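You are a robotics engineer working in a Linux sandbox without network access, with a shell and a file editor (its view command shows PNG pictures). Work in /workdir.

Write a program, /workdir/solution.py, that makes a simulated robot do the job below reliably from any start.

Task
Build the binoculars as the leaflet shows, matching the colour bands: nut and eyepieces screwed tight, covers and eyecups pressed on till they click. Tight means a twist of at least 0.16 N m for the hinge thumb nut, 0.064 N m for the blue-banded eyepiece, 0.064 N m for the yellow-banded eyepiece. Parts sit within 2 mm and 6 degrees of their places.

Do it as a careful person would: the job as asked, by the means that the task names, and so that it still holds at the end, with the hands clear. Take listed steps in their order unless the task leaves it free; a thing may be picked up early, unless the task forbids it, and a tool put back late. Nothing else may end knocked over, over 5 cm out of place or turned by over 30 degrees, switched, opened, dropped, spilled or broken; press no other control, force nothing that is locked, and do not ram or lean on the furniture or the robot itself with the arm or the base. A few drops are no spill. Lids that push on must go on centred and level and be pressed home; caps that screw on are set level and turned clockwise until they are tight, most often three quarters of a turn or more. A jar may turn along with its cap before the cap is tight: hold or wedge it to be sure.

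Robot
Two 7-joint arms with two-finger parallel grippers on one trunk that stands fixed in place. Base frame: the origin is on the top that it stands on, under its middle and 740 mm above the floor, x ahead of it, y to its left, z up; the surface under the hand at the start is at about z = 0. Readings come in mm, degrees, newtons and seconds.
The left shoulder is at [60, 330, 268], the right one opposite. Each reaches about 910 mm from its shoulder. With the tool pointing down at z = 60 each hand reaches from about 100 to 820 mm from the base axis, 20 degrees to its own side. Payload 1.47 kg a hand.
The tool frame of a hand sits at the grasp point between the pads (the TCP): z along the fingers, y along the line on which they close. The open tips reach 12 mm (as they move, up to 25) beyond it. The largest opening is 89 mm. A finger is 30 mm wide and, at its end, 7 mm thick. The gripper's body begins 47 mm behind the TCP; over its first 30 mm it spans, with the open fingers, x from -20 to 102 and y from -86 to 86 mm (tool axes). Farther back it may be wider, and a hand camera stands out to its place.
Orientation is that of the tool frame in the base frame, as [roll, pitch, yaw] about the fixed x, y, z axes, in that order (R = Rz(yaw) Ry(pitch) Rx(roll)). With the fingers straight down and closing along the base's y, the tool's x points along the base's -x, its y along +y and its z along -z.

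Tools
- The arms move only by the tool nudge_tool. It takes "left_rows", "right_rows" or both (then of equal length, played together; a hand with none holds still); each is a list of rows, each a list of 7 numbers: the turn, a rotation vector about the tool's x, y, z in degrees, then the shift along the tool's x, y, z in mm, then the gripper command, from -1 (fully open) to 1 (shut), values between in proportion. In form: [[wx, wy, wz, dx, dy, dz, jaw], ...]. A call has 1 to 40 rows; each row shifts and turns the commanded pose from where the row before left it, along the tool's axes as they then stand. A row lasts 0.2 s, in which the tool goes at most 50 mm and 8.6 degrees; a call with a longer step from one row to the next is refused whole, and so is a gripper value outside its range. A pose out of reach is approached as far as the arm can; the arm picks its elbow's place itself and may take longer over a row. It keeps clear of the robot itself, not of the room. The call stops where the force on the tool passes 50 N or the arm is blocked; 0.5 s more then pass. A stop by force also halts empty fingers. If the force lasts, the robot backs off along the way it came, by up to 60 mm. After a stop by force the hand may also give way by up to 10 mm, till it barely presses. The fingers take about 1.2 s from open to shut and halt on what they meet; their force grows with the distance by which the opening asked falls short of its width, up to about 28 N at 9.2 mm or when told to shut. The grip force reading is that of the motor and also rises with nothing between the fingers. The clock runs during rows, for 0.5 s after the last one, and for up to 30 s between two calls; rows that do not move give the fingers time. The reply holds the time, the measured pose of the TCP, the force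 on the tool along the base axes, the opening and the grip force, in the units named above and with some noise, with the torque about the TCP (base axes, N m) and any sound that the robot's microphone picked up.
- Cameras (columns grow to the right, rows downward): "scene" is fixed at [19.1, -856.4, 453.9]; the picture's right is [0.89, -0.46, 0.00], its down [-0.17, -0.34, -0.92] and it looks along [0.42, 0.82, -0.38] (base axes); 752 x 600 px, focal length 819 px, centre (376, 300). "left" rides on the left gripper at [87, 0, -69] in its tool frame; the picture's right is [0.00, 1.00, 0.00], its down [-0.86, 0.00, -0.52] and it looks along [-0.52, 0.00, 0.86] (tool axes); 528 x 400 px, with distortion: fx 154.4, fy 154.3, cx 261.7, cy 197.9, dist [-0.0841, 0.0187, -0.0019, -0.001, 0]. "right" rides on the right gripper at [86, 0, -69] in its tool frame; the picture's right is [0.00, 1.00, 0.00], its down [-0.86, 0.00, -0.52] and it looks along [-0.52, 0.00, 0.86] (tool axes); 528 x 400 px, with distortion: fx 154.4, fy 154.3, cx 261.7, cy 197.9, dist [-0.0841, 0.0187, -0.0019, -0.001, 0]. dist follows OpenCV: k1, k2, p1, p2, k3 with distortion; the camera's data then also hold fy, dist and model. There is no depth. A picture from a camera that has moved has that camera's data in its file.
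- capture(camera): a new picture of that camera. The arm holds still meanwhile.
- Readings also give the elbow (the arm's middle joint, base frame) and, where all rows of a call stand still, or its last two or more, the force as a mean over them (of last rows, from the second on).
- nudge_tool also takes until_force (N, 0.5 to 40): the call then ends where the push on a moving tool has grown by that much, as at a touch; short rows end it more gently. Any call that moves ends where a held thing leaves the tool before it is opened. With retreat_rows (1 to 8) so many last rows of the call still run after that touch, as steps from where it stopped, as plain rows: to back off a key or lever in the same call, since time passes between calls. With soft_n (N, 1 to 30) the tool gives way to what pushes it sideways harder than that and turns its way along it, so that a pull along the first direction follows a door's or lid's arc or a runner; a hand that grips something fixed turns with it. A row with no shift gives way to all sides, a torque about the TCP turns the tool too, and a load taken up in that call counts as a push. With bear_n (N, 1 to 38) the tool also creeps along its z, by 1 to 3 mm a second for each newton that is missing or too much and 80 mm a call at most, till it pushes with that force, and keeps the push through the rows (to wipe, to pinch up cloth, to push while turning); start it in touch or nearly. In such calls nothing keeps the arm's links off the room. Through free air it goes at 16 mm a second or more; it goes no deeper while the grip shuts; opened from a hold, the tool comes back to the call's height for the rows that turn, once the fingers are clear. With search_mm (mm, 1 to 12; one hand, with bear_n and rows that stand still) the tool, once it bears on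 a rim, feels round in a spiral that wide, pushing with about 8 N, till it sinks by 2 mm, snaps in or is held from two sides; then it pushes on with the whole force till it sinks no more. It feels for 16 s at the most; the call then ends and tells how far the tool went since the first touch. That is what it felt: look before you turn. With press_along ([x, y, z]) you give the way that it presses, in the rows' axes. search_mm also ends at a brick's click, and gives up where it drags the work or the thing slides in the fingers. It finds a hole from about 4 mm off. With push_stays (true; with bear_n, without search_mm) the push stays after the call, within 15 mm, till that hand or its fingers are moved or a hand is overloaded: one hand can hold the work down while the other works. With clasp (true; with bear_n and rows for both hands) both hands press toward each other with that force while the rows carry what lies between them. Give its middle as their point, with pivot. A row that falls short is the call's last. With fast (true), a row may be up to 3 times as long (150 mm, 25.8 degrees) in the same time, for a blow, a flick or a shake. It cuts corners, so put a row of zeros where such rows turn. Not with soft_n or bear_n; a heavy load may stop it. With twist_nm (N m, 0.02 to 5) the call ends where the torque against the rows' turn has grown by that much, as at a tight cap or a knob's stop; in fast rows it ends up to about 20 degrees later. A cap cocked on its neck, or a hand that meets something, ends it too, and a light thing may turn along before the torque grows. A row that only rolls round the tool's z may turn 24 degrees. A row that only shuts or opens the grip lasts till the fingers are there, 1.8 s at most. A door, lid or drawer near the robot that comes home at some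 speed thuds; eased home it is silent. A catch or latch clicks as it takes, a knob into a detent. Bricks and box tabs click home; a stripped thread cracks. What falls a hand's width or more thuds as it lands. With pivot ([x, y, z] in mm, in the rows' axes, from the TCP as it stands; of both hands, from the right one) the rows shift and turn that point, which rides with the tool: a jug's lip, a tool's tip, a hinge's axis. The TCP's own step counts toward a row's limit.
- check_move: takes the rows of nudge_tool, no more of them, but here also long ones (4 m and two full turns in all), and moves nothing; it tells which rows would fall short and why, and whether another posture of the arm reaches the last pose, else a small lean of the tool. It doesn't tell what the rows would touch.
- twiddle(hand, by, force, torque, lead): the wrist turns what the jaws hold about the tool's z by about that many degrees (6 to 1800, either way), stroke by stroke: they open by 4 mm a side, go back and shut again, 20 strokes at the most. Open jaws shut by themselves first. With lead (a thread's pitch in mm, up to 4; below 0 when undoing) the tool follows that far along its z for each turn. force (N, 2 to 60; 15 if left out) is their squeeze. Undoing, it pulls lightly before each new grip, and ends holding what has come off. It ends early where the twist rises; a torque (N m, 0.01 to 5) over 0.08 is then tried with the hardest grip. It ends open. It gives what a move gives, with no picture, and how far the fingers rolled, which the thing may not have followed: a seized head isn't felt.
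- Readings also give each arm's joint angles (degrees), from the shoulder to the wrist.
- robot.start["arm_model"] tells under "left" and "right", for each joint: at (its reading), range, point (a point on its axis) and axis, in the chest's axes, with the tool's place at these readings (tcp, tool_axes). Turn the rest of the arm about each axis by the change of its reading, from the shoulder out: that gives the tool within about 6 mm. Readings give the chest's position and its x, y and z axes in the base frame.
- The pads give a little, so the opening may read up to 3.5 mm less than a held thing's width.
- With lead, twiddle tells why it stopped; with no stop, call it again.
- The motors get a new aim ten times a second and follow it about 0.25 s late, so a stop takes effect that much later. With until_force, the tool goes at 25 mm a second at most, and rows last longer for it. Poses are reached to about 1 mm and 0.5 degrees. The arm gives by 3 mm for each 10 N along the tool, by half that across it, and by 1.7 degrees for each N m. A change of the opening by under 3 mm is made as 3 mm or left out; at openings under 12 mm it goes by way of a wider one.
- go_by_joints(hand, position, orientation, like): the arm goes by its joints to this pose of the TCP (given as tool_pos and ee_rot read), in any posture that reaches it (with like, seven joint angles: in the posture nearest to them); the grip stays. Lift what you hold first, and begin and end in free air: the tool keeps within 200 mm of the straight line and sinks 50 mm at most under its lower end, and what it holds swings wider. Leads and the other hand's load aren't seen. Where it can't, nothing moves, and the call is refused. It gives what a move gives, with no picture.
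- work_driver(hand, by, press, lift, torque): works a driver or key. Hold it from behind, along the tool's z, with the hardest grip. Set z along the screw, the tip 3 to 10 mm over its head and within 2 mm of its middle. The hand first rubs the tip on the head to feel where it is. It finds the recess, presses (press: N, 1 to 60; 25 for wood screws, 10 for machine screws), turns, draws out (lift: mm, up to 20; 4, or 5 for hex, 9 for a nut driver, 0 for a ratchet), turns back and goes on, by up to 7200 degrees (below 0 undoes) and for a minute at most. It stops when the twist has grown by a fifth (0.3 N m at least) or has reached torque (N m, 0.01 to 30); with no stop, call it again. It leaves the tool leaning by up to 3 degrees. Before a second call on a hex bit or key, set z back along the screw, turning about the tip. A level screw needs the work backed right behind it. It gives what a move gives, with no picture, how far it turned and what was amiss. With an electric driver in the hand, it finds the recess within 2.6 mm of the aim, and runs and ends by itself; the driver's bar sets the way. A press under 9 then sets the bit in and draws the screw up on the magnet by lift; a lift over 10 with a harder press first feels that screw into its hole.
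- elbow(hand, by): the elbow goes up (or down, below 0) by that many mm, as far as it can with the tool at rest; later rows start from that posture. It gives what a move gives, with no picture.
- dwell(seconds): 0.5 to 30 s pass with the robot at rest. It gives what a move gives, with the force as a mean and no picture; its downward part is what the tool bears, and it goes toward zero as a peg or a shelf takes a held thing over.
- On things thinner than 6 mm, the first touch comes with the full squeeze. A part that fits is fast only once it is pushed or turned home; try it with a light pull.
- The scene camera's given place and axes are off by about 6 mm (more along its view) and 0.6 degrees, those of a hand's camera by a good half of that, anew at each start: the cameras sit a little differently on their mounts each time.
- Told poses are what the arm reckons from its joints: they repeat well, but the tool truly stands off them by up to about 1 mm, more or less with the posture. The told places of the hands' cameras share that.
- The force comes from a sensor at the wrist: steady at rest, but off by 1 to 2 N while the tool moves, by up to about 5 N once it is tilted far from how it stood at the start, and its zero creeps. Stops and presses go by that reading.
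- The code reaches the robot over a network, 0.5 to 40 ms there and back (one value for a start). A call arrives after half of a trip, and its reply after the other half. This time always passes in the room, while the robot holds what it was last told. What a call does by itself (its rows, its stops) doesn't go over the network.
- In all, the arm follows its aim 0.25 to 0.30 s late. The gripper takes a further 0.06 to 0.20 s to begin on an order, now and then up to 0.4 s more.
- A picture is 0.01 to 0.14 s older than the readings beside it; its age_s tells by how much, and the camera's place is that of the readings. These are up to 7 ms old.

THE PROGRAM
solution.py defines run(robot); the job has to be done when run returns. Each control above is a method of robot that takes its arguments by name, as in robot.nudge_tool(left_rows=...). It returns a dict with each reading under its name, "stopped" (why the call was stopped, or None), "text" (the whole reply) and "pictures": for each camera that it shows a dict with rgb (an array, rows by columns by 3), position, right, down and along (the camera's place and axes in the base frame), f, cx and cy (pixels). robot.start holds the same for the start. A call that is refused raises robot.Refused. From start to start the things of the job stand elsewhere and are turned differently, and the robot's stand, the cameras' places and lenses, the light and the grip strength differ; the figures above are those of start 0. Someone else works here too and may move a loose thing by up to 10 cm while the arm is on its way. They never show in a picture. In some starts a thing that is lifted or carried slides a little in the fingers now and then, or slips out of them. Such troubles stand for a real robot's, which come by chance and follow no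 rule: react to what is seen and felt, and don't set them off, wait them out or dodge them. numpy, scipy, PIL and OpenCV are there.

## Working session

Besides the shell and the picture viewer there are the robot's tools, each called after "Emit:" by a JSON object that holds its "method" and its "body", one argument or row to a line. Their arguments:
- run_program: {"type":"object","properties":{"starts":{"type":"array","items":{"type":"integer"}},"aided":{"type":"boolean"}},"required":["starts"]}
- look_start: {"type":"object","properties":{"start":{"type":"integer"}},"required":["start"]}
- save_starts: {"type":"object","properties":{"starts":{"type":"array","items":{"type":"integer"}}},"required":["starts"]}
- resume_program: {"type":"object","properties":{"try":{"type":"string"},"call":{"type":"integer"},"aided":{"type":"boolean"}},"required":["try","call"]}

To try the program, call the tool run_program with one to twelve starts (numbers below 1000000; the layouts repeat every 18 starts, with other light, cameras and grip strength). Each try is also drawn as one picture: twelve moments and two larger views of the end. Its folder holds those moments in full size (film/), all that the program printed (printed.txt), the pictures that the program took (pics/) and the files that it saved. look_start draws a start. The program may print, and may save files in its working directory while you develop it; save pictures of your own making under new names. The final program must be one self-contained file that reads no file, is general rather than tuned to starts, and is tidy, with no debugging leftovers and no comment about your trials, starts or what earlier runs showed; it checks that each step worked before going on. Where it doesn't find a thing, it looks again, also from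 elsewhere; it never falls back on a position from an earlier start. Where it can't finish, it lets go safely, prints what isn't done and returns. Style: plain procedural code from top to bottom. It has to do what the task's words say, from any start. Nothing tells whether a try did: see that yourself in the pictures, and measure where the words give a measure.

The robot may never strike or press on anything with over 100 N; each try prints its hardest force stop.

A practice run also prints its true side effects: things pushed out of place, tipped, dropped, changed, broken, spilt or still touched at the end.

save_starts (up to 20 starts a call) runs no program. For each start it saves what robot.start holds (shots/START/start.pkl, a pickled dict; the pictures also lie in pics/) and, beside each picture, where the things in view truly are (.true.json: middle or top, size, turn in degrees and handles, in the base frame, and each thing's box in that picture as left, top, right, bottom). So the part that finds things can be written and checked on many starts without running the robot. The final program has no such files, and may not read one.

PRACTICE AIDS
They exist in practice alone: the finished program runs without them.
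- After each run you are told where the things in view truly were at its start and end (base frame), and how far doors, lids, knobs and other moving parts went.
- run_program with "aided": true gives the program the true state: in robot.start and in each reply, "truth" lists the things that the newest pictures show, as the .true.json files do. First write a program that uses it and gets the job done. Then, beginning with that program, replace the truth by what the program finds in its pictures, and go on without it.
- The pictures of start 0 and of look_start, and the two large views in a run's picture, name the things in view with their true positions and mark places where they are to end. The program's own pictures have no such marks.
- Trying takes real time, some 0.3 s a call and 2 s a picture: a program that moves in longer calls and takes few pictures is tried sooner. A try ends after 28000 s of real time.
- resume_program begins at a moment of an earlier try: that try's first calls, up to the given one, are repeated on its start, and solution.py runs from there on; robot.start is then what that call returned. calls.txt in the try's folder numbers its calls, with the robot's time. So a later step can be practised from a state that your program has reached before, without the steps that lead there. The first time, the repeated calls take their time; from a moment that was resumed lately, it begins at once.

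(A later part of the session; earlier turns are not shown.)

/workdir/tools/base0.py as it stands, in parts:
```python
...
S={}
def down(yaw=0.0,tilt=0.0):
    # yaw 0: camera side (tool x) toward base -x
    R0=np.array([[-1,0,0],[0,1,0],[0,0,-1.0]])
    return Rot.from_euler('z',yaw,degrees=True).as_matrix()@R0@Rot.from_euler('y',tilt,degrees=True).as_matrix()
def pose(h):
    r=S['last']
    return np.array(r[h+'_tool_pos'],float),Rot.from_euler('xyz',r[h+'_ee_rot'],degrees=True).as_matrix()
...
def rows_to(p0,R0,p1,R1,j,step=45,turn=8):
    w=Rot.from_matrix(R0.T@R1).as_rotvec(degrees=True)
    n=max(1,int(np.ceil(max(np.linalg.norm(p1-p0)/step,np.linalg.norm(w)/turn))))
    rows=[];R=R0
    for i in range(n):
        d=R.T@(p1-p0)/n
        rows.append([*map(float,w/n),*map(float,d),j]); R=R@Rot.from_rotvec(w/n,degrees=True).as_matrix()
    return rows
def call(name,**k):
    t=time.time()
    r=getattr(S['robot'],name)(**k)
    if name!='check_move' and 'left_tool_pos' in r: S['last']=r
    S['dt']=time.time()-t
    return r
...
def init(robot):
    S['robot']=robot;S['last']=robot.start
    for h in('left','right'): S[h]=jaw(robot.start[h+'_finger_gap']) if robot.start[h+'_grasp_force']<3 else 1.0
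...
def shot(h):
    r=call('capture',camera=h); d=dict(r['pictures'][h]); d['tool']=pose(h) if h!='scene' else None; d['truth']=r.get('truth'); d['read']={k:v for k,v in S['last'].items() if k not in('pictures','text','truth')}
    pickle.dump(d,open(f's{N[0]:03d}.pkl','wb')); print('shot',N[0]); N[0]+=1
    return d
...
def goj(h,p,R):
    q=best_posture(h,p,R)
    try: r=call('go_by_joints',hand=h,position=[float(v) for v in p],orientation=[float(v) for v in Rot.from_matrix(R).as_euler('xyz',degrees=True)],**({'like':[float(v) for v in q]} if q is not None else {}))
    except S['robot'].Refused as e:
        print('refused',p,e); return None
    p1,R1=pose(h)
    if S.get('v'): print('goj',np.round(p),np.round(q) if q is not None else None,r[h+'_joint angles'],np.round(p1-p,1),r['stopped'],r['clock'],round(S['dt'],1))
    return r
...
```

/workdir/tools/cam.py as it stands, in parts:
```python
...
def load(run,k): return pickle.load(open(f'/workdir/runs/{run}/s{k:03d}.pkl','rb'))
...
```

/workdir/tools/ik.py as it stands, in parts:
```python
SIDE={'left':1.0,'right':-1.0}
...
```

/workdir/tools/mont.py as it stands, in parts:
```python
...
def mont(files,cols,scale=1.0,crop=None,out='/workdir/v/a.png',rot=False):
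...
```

View /workdir/v/a.png

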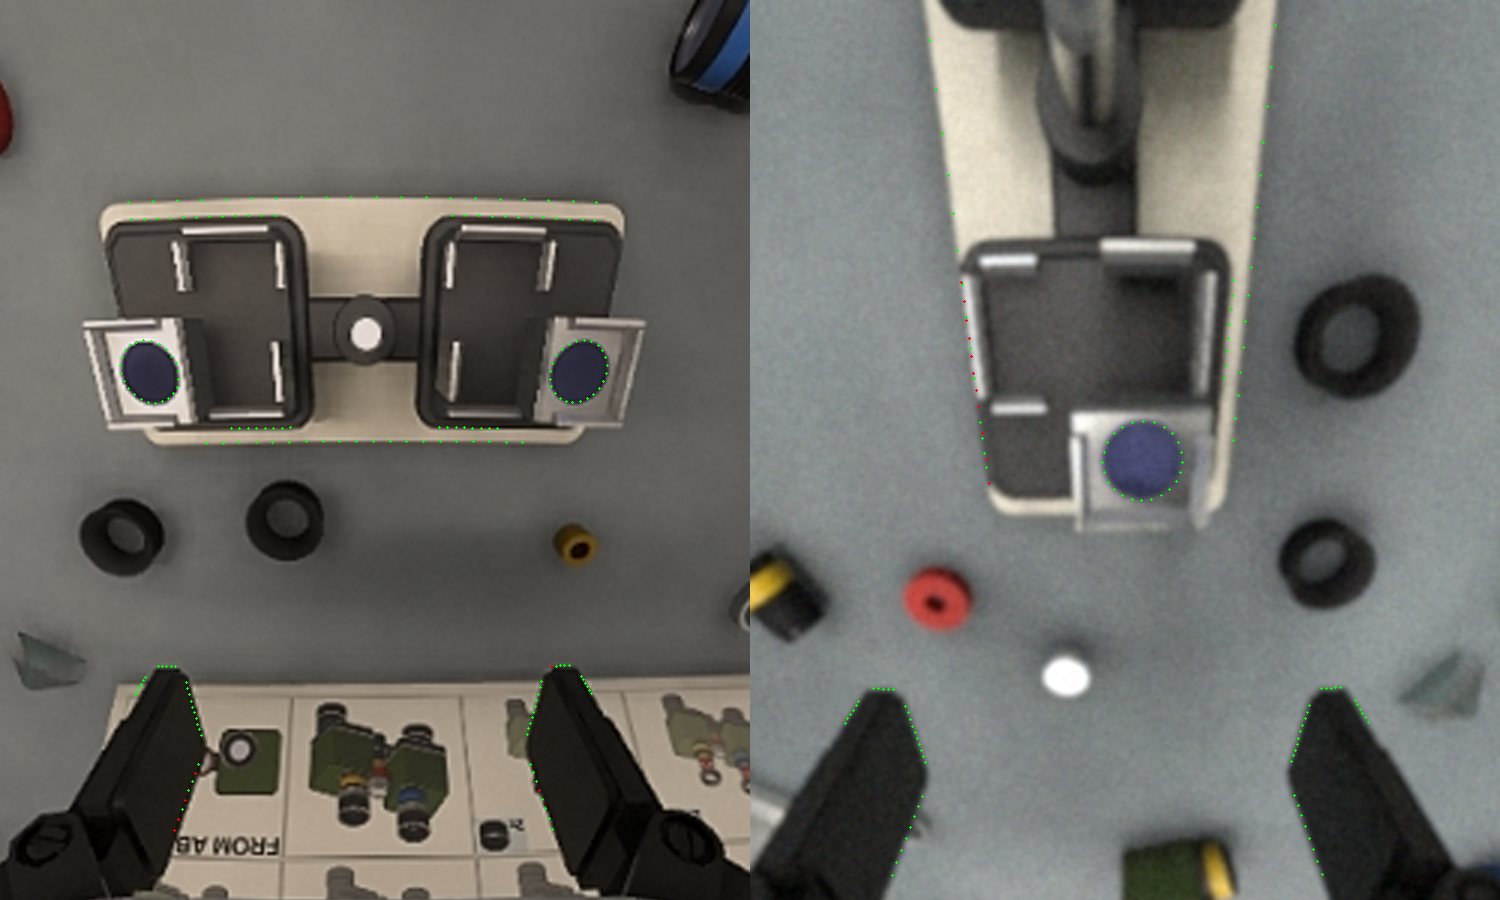

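```bash
cd /workdir; python3 - <<'E'
import sys,json; sys.path.insert(0,'tools')
from cam import *; from mont import mont
from PIL import Image
ims=[]
for s in range(18):
    im=np.array(Image.open(f'shots/{s}/pics/000_scene.png').convert('RGB'))
    for t in json.load(open(f'shots/{s}/pics/000_scene.true.json'))['things']:
        if 'cover' in t['name'] and 'box' in t:
            b=t['box']; c=((b[0]+b[2])/2,(b[1]+b[3])/2); w=max(b[2]-b[0],b[3]-b[1])*1.1
            if w<48: continue
            M=np.array([[170/w,0,85-c[0]*170/w],[0,170/w,85-c[1]*170/w]]); a=cv2.warpAffine(im,M,(170,170),flags=cv2.INTER_CUBIC)
            cv2.putText(a,f"{s} {t['name'][0]} {t['yaw']:.0f}",(2,14),0,.5,(255,255,0),1); ims.append(a)
mont(ims,8)
E
```

```text
(no output)
```

View /workdir/v/a.png

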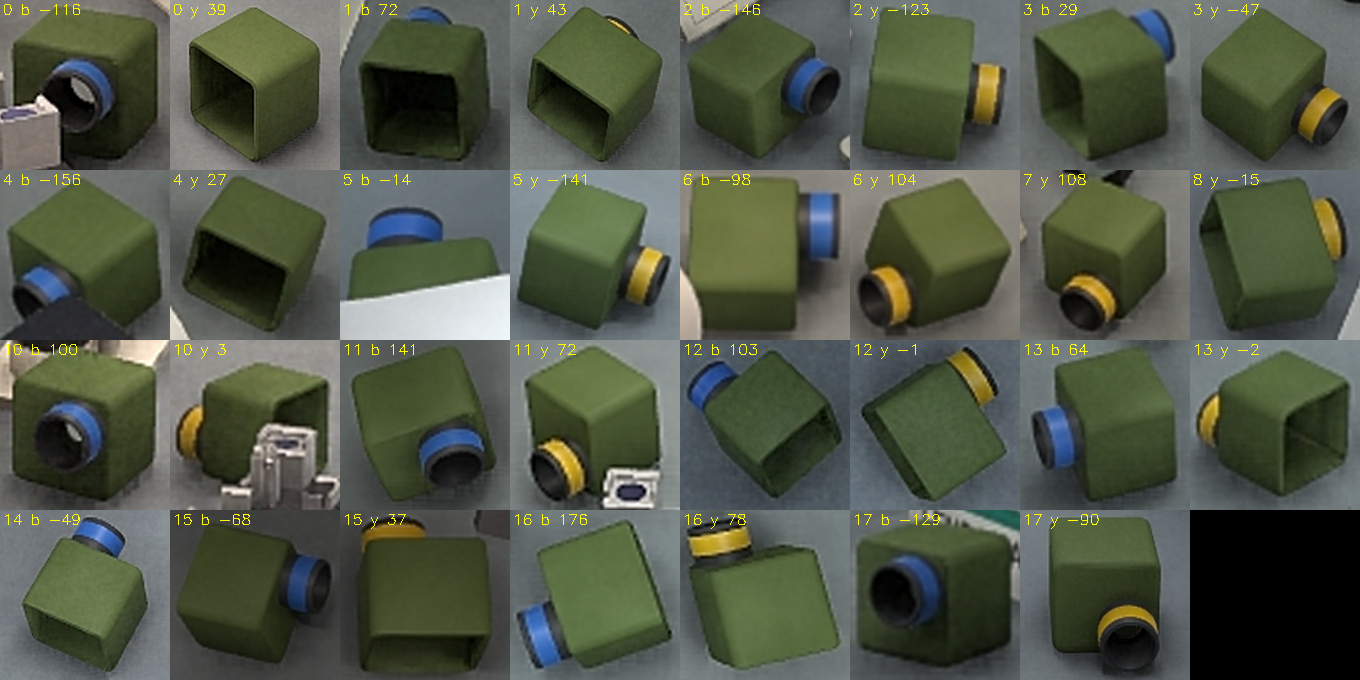

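```bash
cd /workdir
cat > e1.py <<'E'
def rel_of(h,p,R):
    az=np.degrees(np.arctan2(p[1]-330*SIDE[h],p[0]-60)); yaw=np.degrees(np.arctan2(-R[0,1],R[1,1]))
    return az,(yaw-az)%360
def glide(h,p,yaw):
    p=np.array(p,float); p0,R0=pose(h); a0,r0=rel_of(h,p0,R0); a1,r1=rel_of(h,p,down(yaw))
    q7=S['last'][h+'_joint angles'][6]*SIDE[h]+180; r0+=360*round((q7-r0)/360)
    n=int(max(np.linalg.norm(p-p0)/45,(abs(r1-r0)+abs(a1-a0))/8))+1; rows=[]
    for i in range(1,n+1):
        q=pose(h)[0]+(p-pose(h)[0])*i/n; R=down(rel_of(h,q,R0)[0]+r0+(r1-r0)*i/n)
        rows+=rows_to(p0,R0,q,R,S[h],50,8.5); p0,R0=q,R
    for i in range(0,len(rows),40): r=call('nudge_tool',**{h+'_rows':rows[i:i+40]})
    print(h,np.round(p),yaw,np.round(pose(h)[0]-p,1),r[h+'_joint angles'],r['clock'])
def run(robot):
    init(robot)
    goj('right',[200,-600,300],down(-60))
    for h,sg in(('left',1),('right',-1)):
        for c,yaw in [((230,150),20),((240,440),60),((350,280),45),((400,400),170),((410,120),180),((290,130),200),((270,-20),150)]:
            R=down(sg*yaw); glide(h,np.array([c[0],sg*c[1],280])-R@[87,0,-69.],sg*yaw); shot(h)
        glide(h,[300,sg*200,300],sg*100)
        goj(h,[200,sg*600,300],down(sg*60))
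    shot('scene')
E
cat tools/base0.py tools/ik.py e1.py > solution.py
```

```text
(no output)
```

Emit:
{"method": "run_program", "body": {
  "starts": [26,34]
}}

```text
start 26: the program ran to its end; ended at 64 s after 35 calls; force stops 0; side effects: none; picture: runs/012_start26/film.png
truly, at the start (base frame, mm): hinge collar middle [241.0, 367.0, 7.0], turned 144.0 degrees; red hinge ring middle [228.0, -17.0, 5.0], turned -30.0 degrees; mounted prism middle [113.0, 17.0, 10.0], turned 27.0 degrees; bare prism middle [121.0, 166.0, 10.0], turned -69.0 degrees; dioptre ring middle [311.0, 278.0, 5.0], turned -80.0 degrees; mounted prism middle [304.0, 106.0, 10.0], turned 13.0 degrees; bare prism middle [351.0, 197.0, 10.0], turned -46.0 degrees; dioptre ring middle [335.0, -171.0, 5.0], turned -19.0 degrees; hinge thumb nut middle [282.0, -240.0, 7.0], turned -151.0 degrees; blue-banded prism cover middle [206.0, 471.0, 29.0], turned 151.0 degrees; blue-banded eyepiece middle [284.0, 12.0, 12.0], turned -74.0 degrees; rubber eyecup middle [120.0, 81.0, 9.0], turned -80.0 degrees; yellow-banded prism cover middle [138.0, -167.0, 29.0], turned -15.0 degrees; yellow-banded eyepiece middle [292.0, -82.0, 12.0], turned 119.0 degrees; rubber eyecup middle [258.0, -178.0, 9.0], turned -108.0 degrees; binocular leaflet middle [506.0, 33.0, 133.0], turned -93.0 degrees
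truly, at the end (base frame, mm): hinge collar middle [241.0, 367.0, 7.0], turned 144.0 degrees; red hinge ring middle [228.0, -17.0, 5.0], turned -30.0 degrees; mounted prism middle [113.0, 17.0, 10.0], turned 27.0 degrees; bare prism middle [121.0, 166.0, 10.0], turned -69.0 degrees; dioptre ring middle [311.0, 278.0, 5.0], turned -80.0 degrees; mounted prism middle [304.0, 106.0, 10.0], turned 13.0 degrees; bare prism middle [351.0, 197.0, 10.0], turned -46.0 degrees; dioptre ring middle [335.0, -171.0, 5.0], turned -19.0 degrees; hinge thumb nut middle [282.0, -240.0, 7.0], turned -151.0 degrees; blue-banded prism cover middle [206.0, 471.0, 29.0], turned 151.0 degrees; blue-banded eyepiece middle [284.0, 12.0, 12.0], turned -74.0 degrees; rubber eyecup middle [120.0, 81.0, 9.0], turned -80.0 degrees; yellow-banded prism cover middle [138.0, -167.0, 29.0], turned -15.0 degrees; yellow-banded eyepiece middle [292.0, -82.0, 12.0], turned 119.0 degrees; rubber eyecup middle [258.0, -178.0, 9.0], turned -108.0 degrees; ribbed grip ring middle [255.0, -840.0, 13.0], turned -90.0 degrees
left [312. 180. 211.] 20 [-0.1 -0.2  0.4] [38.1, -35.1, -6.3, 150.8, -4.3, 64.2, -125.3] 12.4
shot 0
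left [284. 515. 211.] 60 [-1.6  0.9 -0.2] [3.9, -45.1, -37.4, 149.7, -26.8, 71.3, -134.8] 15.7
shot 1
left [412. 342. 211.] 45 [ 0.3 -1.7 -0.1] [26.5, -24.5, -25.8, 141.4, -11.8, 61.3, -126.4] 18.0
shot 2
left [314. 415. 211.] 170 [0.3 1.1 0. ] [-9.0, -41.6, -8.5, 154.6, -6.1, 66.5, -23.3] 21.8
shot 3
left [323. 120. 211.] 180 [ 0.  -0.6 -1.1] [7.0, -28.2, 28.6, 143.4, 14.9, 63.0, 25.7] 25.6
shot 4
left [208. 100. 211.] 200 [ 0.6  0.6 -0.6] [14.5, -49.8, 35.9, 152.5, 27.7, 73.0, 51.0] 27.8
shot 5
left [195.  23. 211.] 150 [ 0.1 -0.6 -0.1] [23.8, -32.2, 37.8, 143.1, 21.3, 65.2, 17.7] 29.7
shot 6
left [300. 200. 300.] 100 [-0.6  0.6  0.2] [27.6, -41.5, 0.5, 140.3, 0.5, 81.0, -52.3] 33.5
right [ 312. -180.  211.] -20 [-0.3  0.6  0.4] [77.2, -45.9, -39.2, 149.3, -28.6, 71.7, -102.7] 40.1
shot 7
right [ 284. -515.  211.] -60 [ 0.2 -0.5 -0.6] [34.6, -71.3, -53.5, 146.4, -49.5, 92.6, -112.1] 43.3
shot 8
right [ 412. -342.  211.] -45 [0.4 0.1 0.4] [69.7, -48.3, -58.7, 138.2, -41.3, 76.4, -100.6] 45.5
shot 9
right [ 314. -415.  211.] -170 [ 0.7 -0.7  0.6] [23.7, -50.4, -35.3, 152.7, -27.5, 73.9, -2.6] 49.5
shot 10
right [ 323. -120.  211.] -180 [-1.5  0.5 -0.1] [45.0, -25.6, -5.5, 144.4, -3.2, 60.9, 41.5] 53.5
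shot 11
right [ 208. -100.  211.] -200 [ 0.6 -1.1  0.8] [47.8, -40.4, 8.0, 153.8, 5.6, 66.3, 71.6] 55.6
shot 12
right [195. -23. 211.] -150 [-0.1  0.7 -0.2] [59.7, -25.2, 6.0, 143.9, 3.1, 61.5, 33.5] 57.6
shot 13
right [ 300. -200.  300.] -100 [-0.7 -0.8 -0.2] [60.5, -46.1, -22.3, 139.8, -15.8, 83.9, -33.5] 61.4
shot 14

start 34: the program ran to its end; ended at 64 s after 35 calls; force stops 0; side effects: none; picture: runs/012_start34/film.png
truly, at the start (base frame, mm): hinge collar middle [171.0, 252.0, 7.0], turned 169.0 degrees; red hinge ring middle [326.0, 270.0, 5.0], turned 132.0 degrees; mounted prism middle [409.0, 56.0, 10.0], turned -140.0 degrees; bare prism middle [240.0, 230.0, 10.0], turned -2.0 degrees; dioptre ring middle [143.0, 44.0, 5.0], turned -125.0 degrees; mounted prism middle [309.0, -119.0, 10.0], turned 3.0 degrees; bare prism middle [365.0, 123.0, 10.0], turned -148.0 degrees; dioptre ring middle [263.0, -17.0, 5.0], turned 121.0 degrees; hinge thumb nut middle [96.0, -114.0, 7.0], turned -95.0 degrees; blue-banded prism cover middle [99.0, 209.0, 29.0], turned 176.0 degrees; blue-banded eyepiece middle [185.0, 367.0, 12.0], turned -61.0 degrees; rubber eyecup middle [378.0, 339.0, 9.0], turned -52.0 degrees; yellow-banded prism cover middle [202.0, -279.0, 29.0], turned 78.0 degrees; yellow-banded eyepiece middle [368.0, -1.0, 12.0], turned 169.0 degrees; rubber eyecup middle [401.0, -162.0, 9.0], turned 106.0 degrees; binocular body middle [266.0, 100.0, 57.0], turned -90.0 degrees
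truly, at the end (base frame, mm): hinge collar middle [171.0, 252.0, 7.0], turned 169.0 degrees; red hinge ring middle [326.0, 270.0, 5.0], turned 132.0 degrees; mounted prism middle [409.0, 56.0, 10.0], turned -140.0 degrees; bare prism middle [240.0, 230.0, 10.0], turned -2.0 degrees; dioptre ring middle [143.0, 44.0, 5.0], turned -125.0 degrees; mounted prism middle [309.0, -119.0, 10.0], turned 3.0 degrees; bare prism middle [365.0, 123.0, 10.0], turned -148.0 degrees; dioptre ring middle [263.0, -17.0, 5.0], turned 121.0 degrees; hinge thumb nut middle [96.0, -114.0, 7.0], turned -95.0 degrees; blue-banded prism cover middle [99.0, 209.0, 29.0], turned 176.0 degrees; blue-banded eyepiece middle [185.0, 367.0, 12.0], turned -61.0 degrees; rubber eyecup middle [378.0, 339.0, 9.0], turned -52.0 degrees; yellow-banded prism cover middle [202.0, -279.0, 29.0], turned 78.0 degrees; yellow-banded eyepiece middle [368.0, -1.0, 12.0], turned 169.0 degrees; rubber eyecup middle [401.0, -162.0, 9.0], turned 106.0 degrees; ribbed grip ring middle [305.0, -840.0, 13.0], turned -90.0 degrees
left [312. 180. 211.] 20 [-0.1  0.7 -0.7] [58.7, -38.5, -24.5, 150.6, -16.6, 66.3, -114.1] 12.2
shot 0
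left [284. 515. 211.] 60 [ 0.4  0.1 -0.7] [21.8, -57.3, -48.8, 148.0, -39.8, 80.7, -122.1] 15.6
shot 1
left [412. 342. 211.] 45 [ 0.2 -1.   0.9] [51.3, -33.3, -46.9, 140.3, -26.0, 66.0, -114.4] 17.8
shot 2
left [314. 415. 211.] 170 [-0.6  0.8 -0.9] [8.7, -45.2, -23.7, 154.3, -17.7, 69.0, -12.1] 21.6
shot 3
left [323. 120. 211.] 180 [ 0.1 -0.5  0.1] [25.7, -25.4, 11.9, 143.7, 5.7, 61.6, 33.8] 25.5
shot 4
left [208. 100. 211.] 200 [ 0.1  1.  -0.7] [31.9, -43.1, 21.8, 153.6, 16.0, 68.1, 61.8] 27.7
shot 5
left [195.  23. 211.] 150 [ 0.2 -0.9  0.1] [42.4, -27.3, 21.8, 143.9, 10.9, 62.1, 27.0] 29.8
shot 6
left [300. 200. 300.] 100 [0.  0.3 0.8] [44.3, -42.3, -11.3, 139.8, -7.6, 81.9, -42.9] 33.6
right [ 312. -180.  211.] -20 [-1.6  0.4 -0.4] [84.5, -50.6, -44.3, 148.7, -33.7, 75.3, -97.5] 40.3
shot 7
right [ 284. -515.  211.] -60 [ 1.6 -0.7 -0.2] [39.1, -77.1, -54.0, 145.8, -52.9, 97.4, -108.7] 43.5
shot 8
right [ 412. -342.  211.] -45 [ 1.1  0.4 -0.6] [76.1, -56.1, -61.1, 137.3, -47.3, 82.3, -95.3] 45.8
shot 9
right [ 314. -415.  211.] -170 [-0.2 -1.1 -0.7] [30.1, -54.6, -40.1, 152.5, -32.3, 76.9, 2.2] 49.6
shot 10
right [ 323. -120.  211.] -180 [-0.6  0.8 -1.5] [53.2, -25.3, -13.4, 143.7, -6.2, 61.6, 43.8] 53.4
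shot 11
right [ 208. -100.  211.] -200 [-0.2 -0.5 -1.2] [55.0, -40.0, 2.4, 154.2, 1.0, 65.6, 76.6] 55.6
shot 12
right [195. -23. 211.] -150 [0.4 0.8 1.3] [69.3, -25.4, -2.8, 143.9, -1.1, 61.5, 37.1] 57.8
shot 13
right [ 300. -200.  300.] -100 [ 0.1 -0.8 -0.1] [68.6, -48.4, -27.5, 139.2, -20.0, 85.8, -29.0] 61.6
shot 14
```

```bash
cd /workdir; ls; ls runs; ls -la runs/012_start26 | head -40; wc -l tools/*.py
```

```text
e1.py
pics
runs
shots
solution.py
src
start0
tools
v
002_start3
003_start0
004_start0
005_start1
006_start1
007_start1
008_start1
009_start1
010_start1
011_start1
012_start26
012_start34
total 11272
drwxr-xr-x  4 agent agent    4096 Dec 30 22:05 .
drwxr-xr-x 14 agent agent    4096 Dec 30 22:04 ..
-rw-r--r--  1 agent agent     686 Jan  1  1970 calls.txt
drwxr-xr-x  2 agent agent    4096 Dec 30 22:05 film
-rw-r--r--  1 agent agent 1206810 Jan  1  1970 film.png
drwxr-xr-x  2 agent agent    4096 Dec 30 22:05 pics
-rw-r--r--  1 agent agent    1644 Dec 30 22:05 printed.txt
-rw-r--r--  1 agent agent  635426 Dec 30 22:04 s000.pkl
-rw-r--r--  1 agent agent  635426 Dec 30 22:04 s001.pkl
-rw-r--r--  1 agent agent  635426 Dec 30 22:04 s002.pkl
-rw-r--r--  1 agent agent  635426 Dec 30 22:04 s003.pkl
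-rw-r--r--  1 agent agent  635426 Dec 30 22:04 s004.pkl
-rw-r--r--  1 agent agent  635426 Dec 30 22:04 s005.pkl
-rw-r--r--  1 agent agent  635426 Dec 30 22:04 s006.pkl
-rw-r--r--  1 agent agent  635427 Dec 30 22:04 s007.pkl
-rw-r--r--  1 agent agent  635427 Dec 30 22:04 s008.pkl
-rw-r--r--  1 agent agent  635427 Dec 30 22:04 s009.pkl
-rw-r--r--  1 agent agent  635427 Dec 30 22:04 s010.pkl
-rw-r--r--  1 agent agent  635427 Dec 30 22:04 s011.pkl
-rw-r--r--  1 agent agent  635427 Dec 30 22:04 s012.pkl
-rw-r--r--  1 agent agent  635427 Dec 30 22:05 s013.pkl
-rw-r--r--  1 agent agent 1355088 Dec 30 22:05 s014.pkl
-rw-r--r--  1 agent agent    7770 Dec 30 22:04 solution.py
   90 tools/base0.py
   44 tools/cal1.py
   49 tools/cal2.py
   32 tools/cam.py
   27 tools/ik.py
   11 tools/kin.py
   13 tools/layouts.py
   18 tools/mont.py
  284 total
```

```bash
cd /workdir; cat tools/base0.py tools/ik.py e1.py
```

```text
import numpy as np, time, pickle
from scipy.spatial.transform import Rotation as Rot
S={}
def down(yaw=0.0,tilt=0.0):
    # yaw 0: camera side (tool x) toward base -x
    R0=np.array([[-1,0,0],[0,1,0],[0,0,-1.0]])
    return Rot.from_euler('z',yaw,degrees=True).as_matrix()@R0@Rot.from_euler('y',tilt,degrees=True).as_matrix()
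def pose(h):
    r=S['last']
    return np.array(r[h+'_tool_pos'],float),Rot.from_euler('xyz',r[h+'_ee_rot'],degrees=True).as_matrix()
def jaw(gap): return float(np.clip(1-2*gap/89.0,-1,1))
def rows_to(p0,R0,p1,R1,j,step=45,turn=8):
    w=Rot.from_matrix(R0.T@R1).as_rotvec(degrees=True)
    n=max(1,int(np.ceil(max(np.linalg.norm(p1-p0)/step,np.linalg.norm(w)/turn))))
    rows=[];R=R0
    for i in range(n):
        d=R.T@(p1-p0)/n
        rows.append([*map(float,w/n),*map(float,d),j]); R=R@Rot.from_rotvec(w/n,degrees=True).as_matrix()
    return rows
def call(name,**k):
    t=time.time()
    r=getattr(S['robot'],name)(**k)
    if name!='check_move' and 'left_tool_pos' in r: S['last']=r
    S['dt']=time.time()-t
    return r
def move(h,p,R=None,gap=None,step=45,turn=8,hold=0,**k):
    p0,R0=pose(h)
    if R is None: R=R0
    if gap is not None: S[h]=jaw(gap)
    rows=rows_to(p0,R0,np.array(p,float),R,S[h],step,turn)+[[0,0,0,0,0,0,S[h]]]*hold
    for i in range(0,len(rows),40):
        r=call('nudge_tool',**{h+'_rows':rows[i:i+40]},**k)
        if r['stopped']: break
    p1,R1=pose(h)
    if S.get('v') or (not k and (r['stopped'] or np.linalg.norm(p1-p)>3)): print(h,'to',np.round(p,1),'err',np.round(p1-p,1),np.round(Rot.from_matrix(R1@R.T).as_rotvec(degrees=True),1),'F',r[h+'_wrist_force'],'gap',r[h+'_finger_gap'],r[h+'_grasp_force'],r['stopped'],'t',r['clock'],list(r.get('pictures',{}) or []))
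    return r
def init(robot):
    S['robot']=robot;S['last']=robot.start
    for h in('left','right'): S[h]=jaw(robot.start[h+'_finger_gap']) if robot.start[h+'_grasp_force']<3 else 1.0
def snap(h,name):
    r=call('capture',camera=h)
    pickle.dump(dict(r),open(name+'.pkl','wb'))
    return r
def goyaw(h,p,yaw,tilt=0,**k):
    # turn in steps so that the wrist winds the intended way
    y0=S.get(h+'yaw',0.0); p0,_=pose(h); p=np.array(p,float)
    n=int(abs(yaw-y0)//150)+1
    for i in range(1,n+1):
        r=move(h,p0+(p-p0)*i/n,down(y0+(yaw-y0)*i/n,tilt),**k)
    S[h+'yaw']=yaw
    return r
def camat(h,c,yaw,tilt=0,**k):
    R=down(yaw,tilt); return goyaw(h,np.array(c,float)-R@np.array([87,0,-69.]),yaw,tilt,**k)
N=[0]
def shot(h):
    r=call('capture',camera=h); d=dict(r['pictures'][h]); d['tool']=pose(h) if h!='scene' else None; d['truth']=r.get('truth'); d['read']={k:v for k,v in S['last'].items() if k not in('pictures','text','truth')}
    pickle.dump(d,open(f's{N[0]:03d}.pkl','wb')); print('shot',N[0]); N[0]+=1
    return d
def best_posture(h,p,R):
    Q=postures(h,np.array(p,float),R)
    if not len(Q): return None
    c=(Q[:,2]/60)**2+(Q[:,4]/60)**2+(np.maximum(abs(Q[:,6])-130,0)/15)**2
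    return Q[np.argmin(c)]
def goj(h,p,R):
    q=best_posture(h,p,R)
    try: r=call('go_by_joints',hand=h,position=[float(v) for v in p],orientation=[float(v) for v in Rot.from_matrix(R).as_euler('xyz',degrees=True)],**({'like':[float(v) for v in q]} if q is not None else {}))
    except S['robot'].Refused as e:
        print('refused',p,e); return None
    p1,R1=pose(h)
    if S.get('v'): print('goj',np.round(p),np.round(q) if q is not None else None,r[h+'_joint angles'],np.round(p1-p,1),r['stopped'],r['clock'],round(S['dt'],1))
    return r
def tip(g): return 12+np.sqrt(55**2-(g/2-9)**2)-42.04
def rep(tag,h,r=None):
    r=r or S['last']; extra={k:v for k,v in r.items() if not k.startswith(('left_','right_','chest','left joints','right joints')) and k not in('text','pictures','truth','clock','stopped') and not k.startswith('stopped')}
    print(tag,r[h+'_tool_pos'],r[h+'_ee_rot'],'F',r[h+'_wrist_force'],'M',r[h+'_moment'],'gap',r[h+'_finger_gap'],r[h+'_grasp_force'],(r['stopped'] or '')[:70],r['clock'],extra or '')
def grip(h,gap):
    S[h]=jaw(gap); return call('nudge_tool',**{h+'_rows':[[0,0,0,0,0,0,S[h]]]})
def settle(h,p,R,tol=.35):
    for i in range(4):
        if np.linalg.norm((pose(h)[0]-p)[:2])<tol: break
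        move(h,p,R)
def pick(h,xy,yaw,w,tipz=1.5,extra=16):
    R=down(yaw); z=tipz+tip(w); goj(h,[xy[0],xy[1],170],R); grip(h,w+extra)
    move(h,[xy[0],xy[1],z+25],R); settle(h,np.array([xy[0],xy[1],z+25]),R); move(h,[xy[0],xy[1],z],R,step=8); grip(h,0); rep('gripped',h); shot(h)
    move(h,[xy[0],xy[1],170],R)
def tr(*names):
    r=call('capture',camera='scene')
    for t in r.get('truth') or []:
        if any(n in t['name'] for n in names): print('   T',t['name'],t['centre'],t['yaw'],t['tilt'],t['foot_top_z'])
def snd(r): return [l[:90] for l in r['text'].split('\n') if not l.startswith(('left_','right_','chest','clock','left joints','right joints'))]
SIDE={'left':1.0,'right':-1.0}
LOW=np.array([-175,-116,-175,-3,-175,-95,-175.]); HIGH=np.array([175,118,175,181,175,178,175.])
def unit(v): return v/np.maximum(np.linalg.norm(v,axis=-1,keepdims=True),1e-9)
def dot(a,b): return (a*b).sum(-1)
def angle_about(a,b,axis): return np.degrees(np.arctan2(dot(np.cross(a,b),axis),dot(a,b)))
def postures(hand,p,R,step=3.0):
    """All joint sets that put the tool at (p,R), over a sweep of the last joint."""
    s=-SIDE[hand]
    q7=np.tile(np.arange(-171,171.1,step),4); n=len(q7)//4
    fold=np.repeat([1,1,-1,-1],n); flip=np.repeat([1,-1,1,-1],n)
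    a=np.radians(s*q7)[:,None]; z=R[:,2]
    x6=-(np.cos(a)*R[:,0]-np.sin(a)*R[:,1]); y6=np.cross(z,x6)
    shoulder=np.array([60,330*SIDE[hand],268.]); wrist=p-246.8*z+76*x6
    d=np.linalg.norm(wrist-shoulder,axis=1); e=(wrist-shoulder)/d[:,None]
    l1,l2=np.hypot(293,52.5),np.hypot(342.5,77.5)
    c=(d*d-l1*l1-l2*l2)/(2*l1*l2); ok=abs(c)<1
    q4=np.arccos(np.clip(c,-1,1))+np.arctan2(52.5,293)+np.arctan2(77.5,342.5)
    along=(342.5+293*np.cos(q4)+52.5*np.sin(q4))/d
    ex,ez=dot(e,x6),dot(e,z); c=along/np.maximum(np.hypot(ex,ez),1e-9); ok&=abs(c)<1
    t=np.arctan2(ex,ez)+fold*np.arccos(np.clip(c,-1,1))
    z4=np.cos(t)[:,None]*z+np.sin(t)[:,None]*x6
    across=-77.5-293*np.sin(q4)+52.5*np.cos(q4)
    x4=unit(e-dot(e,z4)[:,None]*z4)*np.sign(across)[:,None]; y4=np.cross(z4,x4)
    z3=np.cos(q4)[:,None]*z4-np.sin(q4)[:,None]*x4
    up=np.array([0,0,1.]); y2=unit(np.cross(up,z3))*flip[:,None]
    q=np.c_[s*angle_about(np.array([0,1.,0]),y2,up),angle_about(up,z3,y2),s*angle_about(y2,y4,z3),np.degrees(q4),s*angle_about(y4,y6,z4),angle_about(z4,z,y6),q7]
    return q[ok&np.all((q>LOW+3)&(q<HIGH-3),axis=1)]
def rel_of(h,p,R):
    az=np.degrees(np.arctan2(p[1]-330*SIDE[h],p[0]-60)); yaw=np.degrees(np.arctan2(-R[0,1],R[1,1]))
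    return az,(yaw-az)%360
def glide(h,p,yaw):
    p=np.array(p,float); p0,R0=pose(h); a0,r0=rel_of(h,p0,R0); a1,r1=rel_of(h,p,down(yaw))
    q7=S['last'][h+'_joint angles'][6]*SIDE[h]+180; r0+=360*round((q7-r0)/360)
    n=int(max(np.linalg.norm(p-p0)/45,(abs(r1-r0)+abs(a1-a0))/8))+1; rows=[]
    for i in range(1,n+1):
        q=pose(h)[0]+(p-pose(h)[0])*i/n; R=down(rel_of(h,q,R0)[0]+r0+(r1-r0)*i/n)
        rows+=rows_to(p0,R0,q,R,S[h],50,8.5); p0,R0=q,R
    for i in range(0,len(rows),40): r=call('nudge_tool',**{h+'_rows':rows[i:i+40]})
    print(h,np.round(p),yaw,np.round(pose(h)[0]-p,1),r[h+'_joint angles'],r['clock'])
def run(robot):
    init(robot)
    goj('right',[200,-600,300],down(-60))
    for h,sg in(('left',1),('right',-1)):
        for c,yaw in [((230,150),20),((240,440),60),((350,280),45),((400,400),170),((410,120),180),((290,130),200),((270,-20),150)]:
            R=down(sg*yaw); glide(h,np.array([c[0],sg*c[1],280])-R@[87,0,-69.],sg*yaw); shot(h)
        glide(h,[300,sg*200,300],sg*100)
        goj(h,[200,sg*600,300],down(sg*60))
    shot('scene')
```

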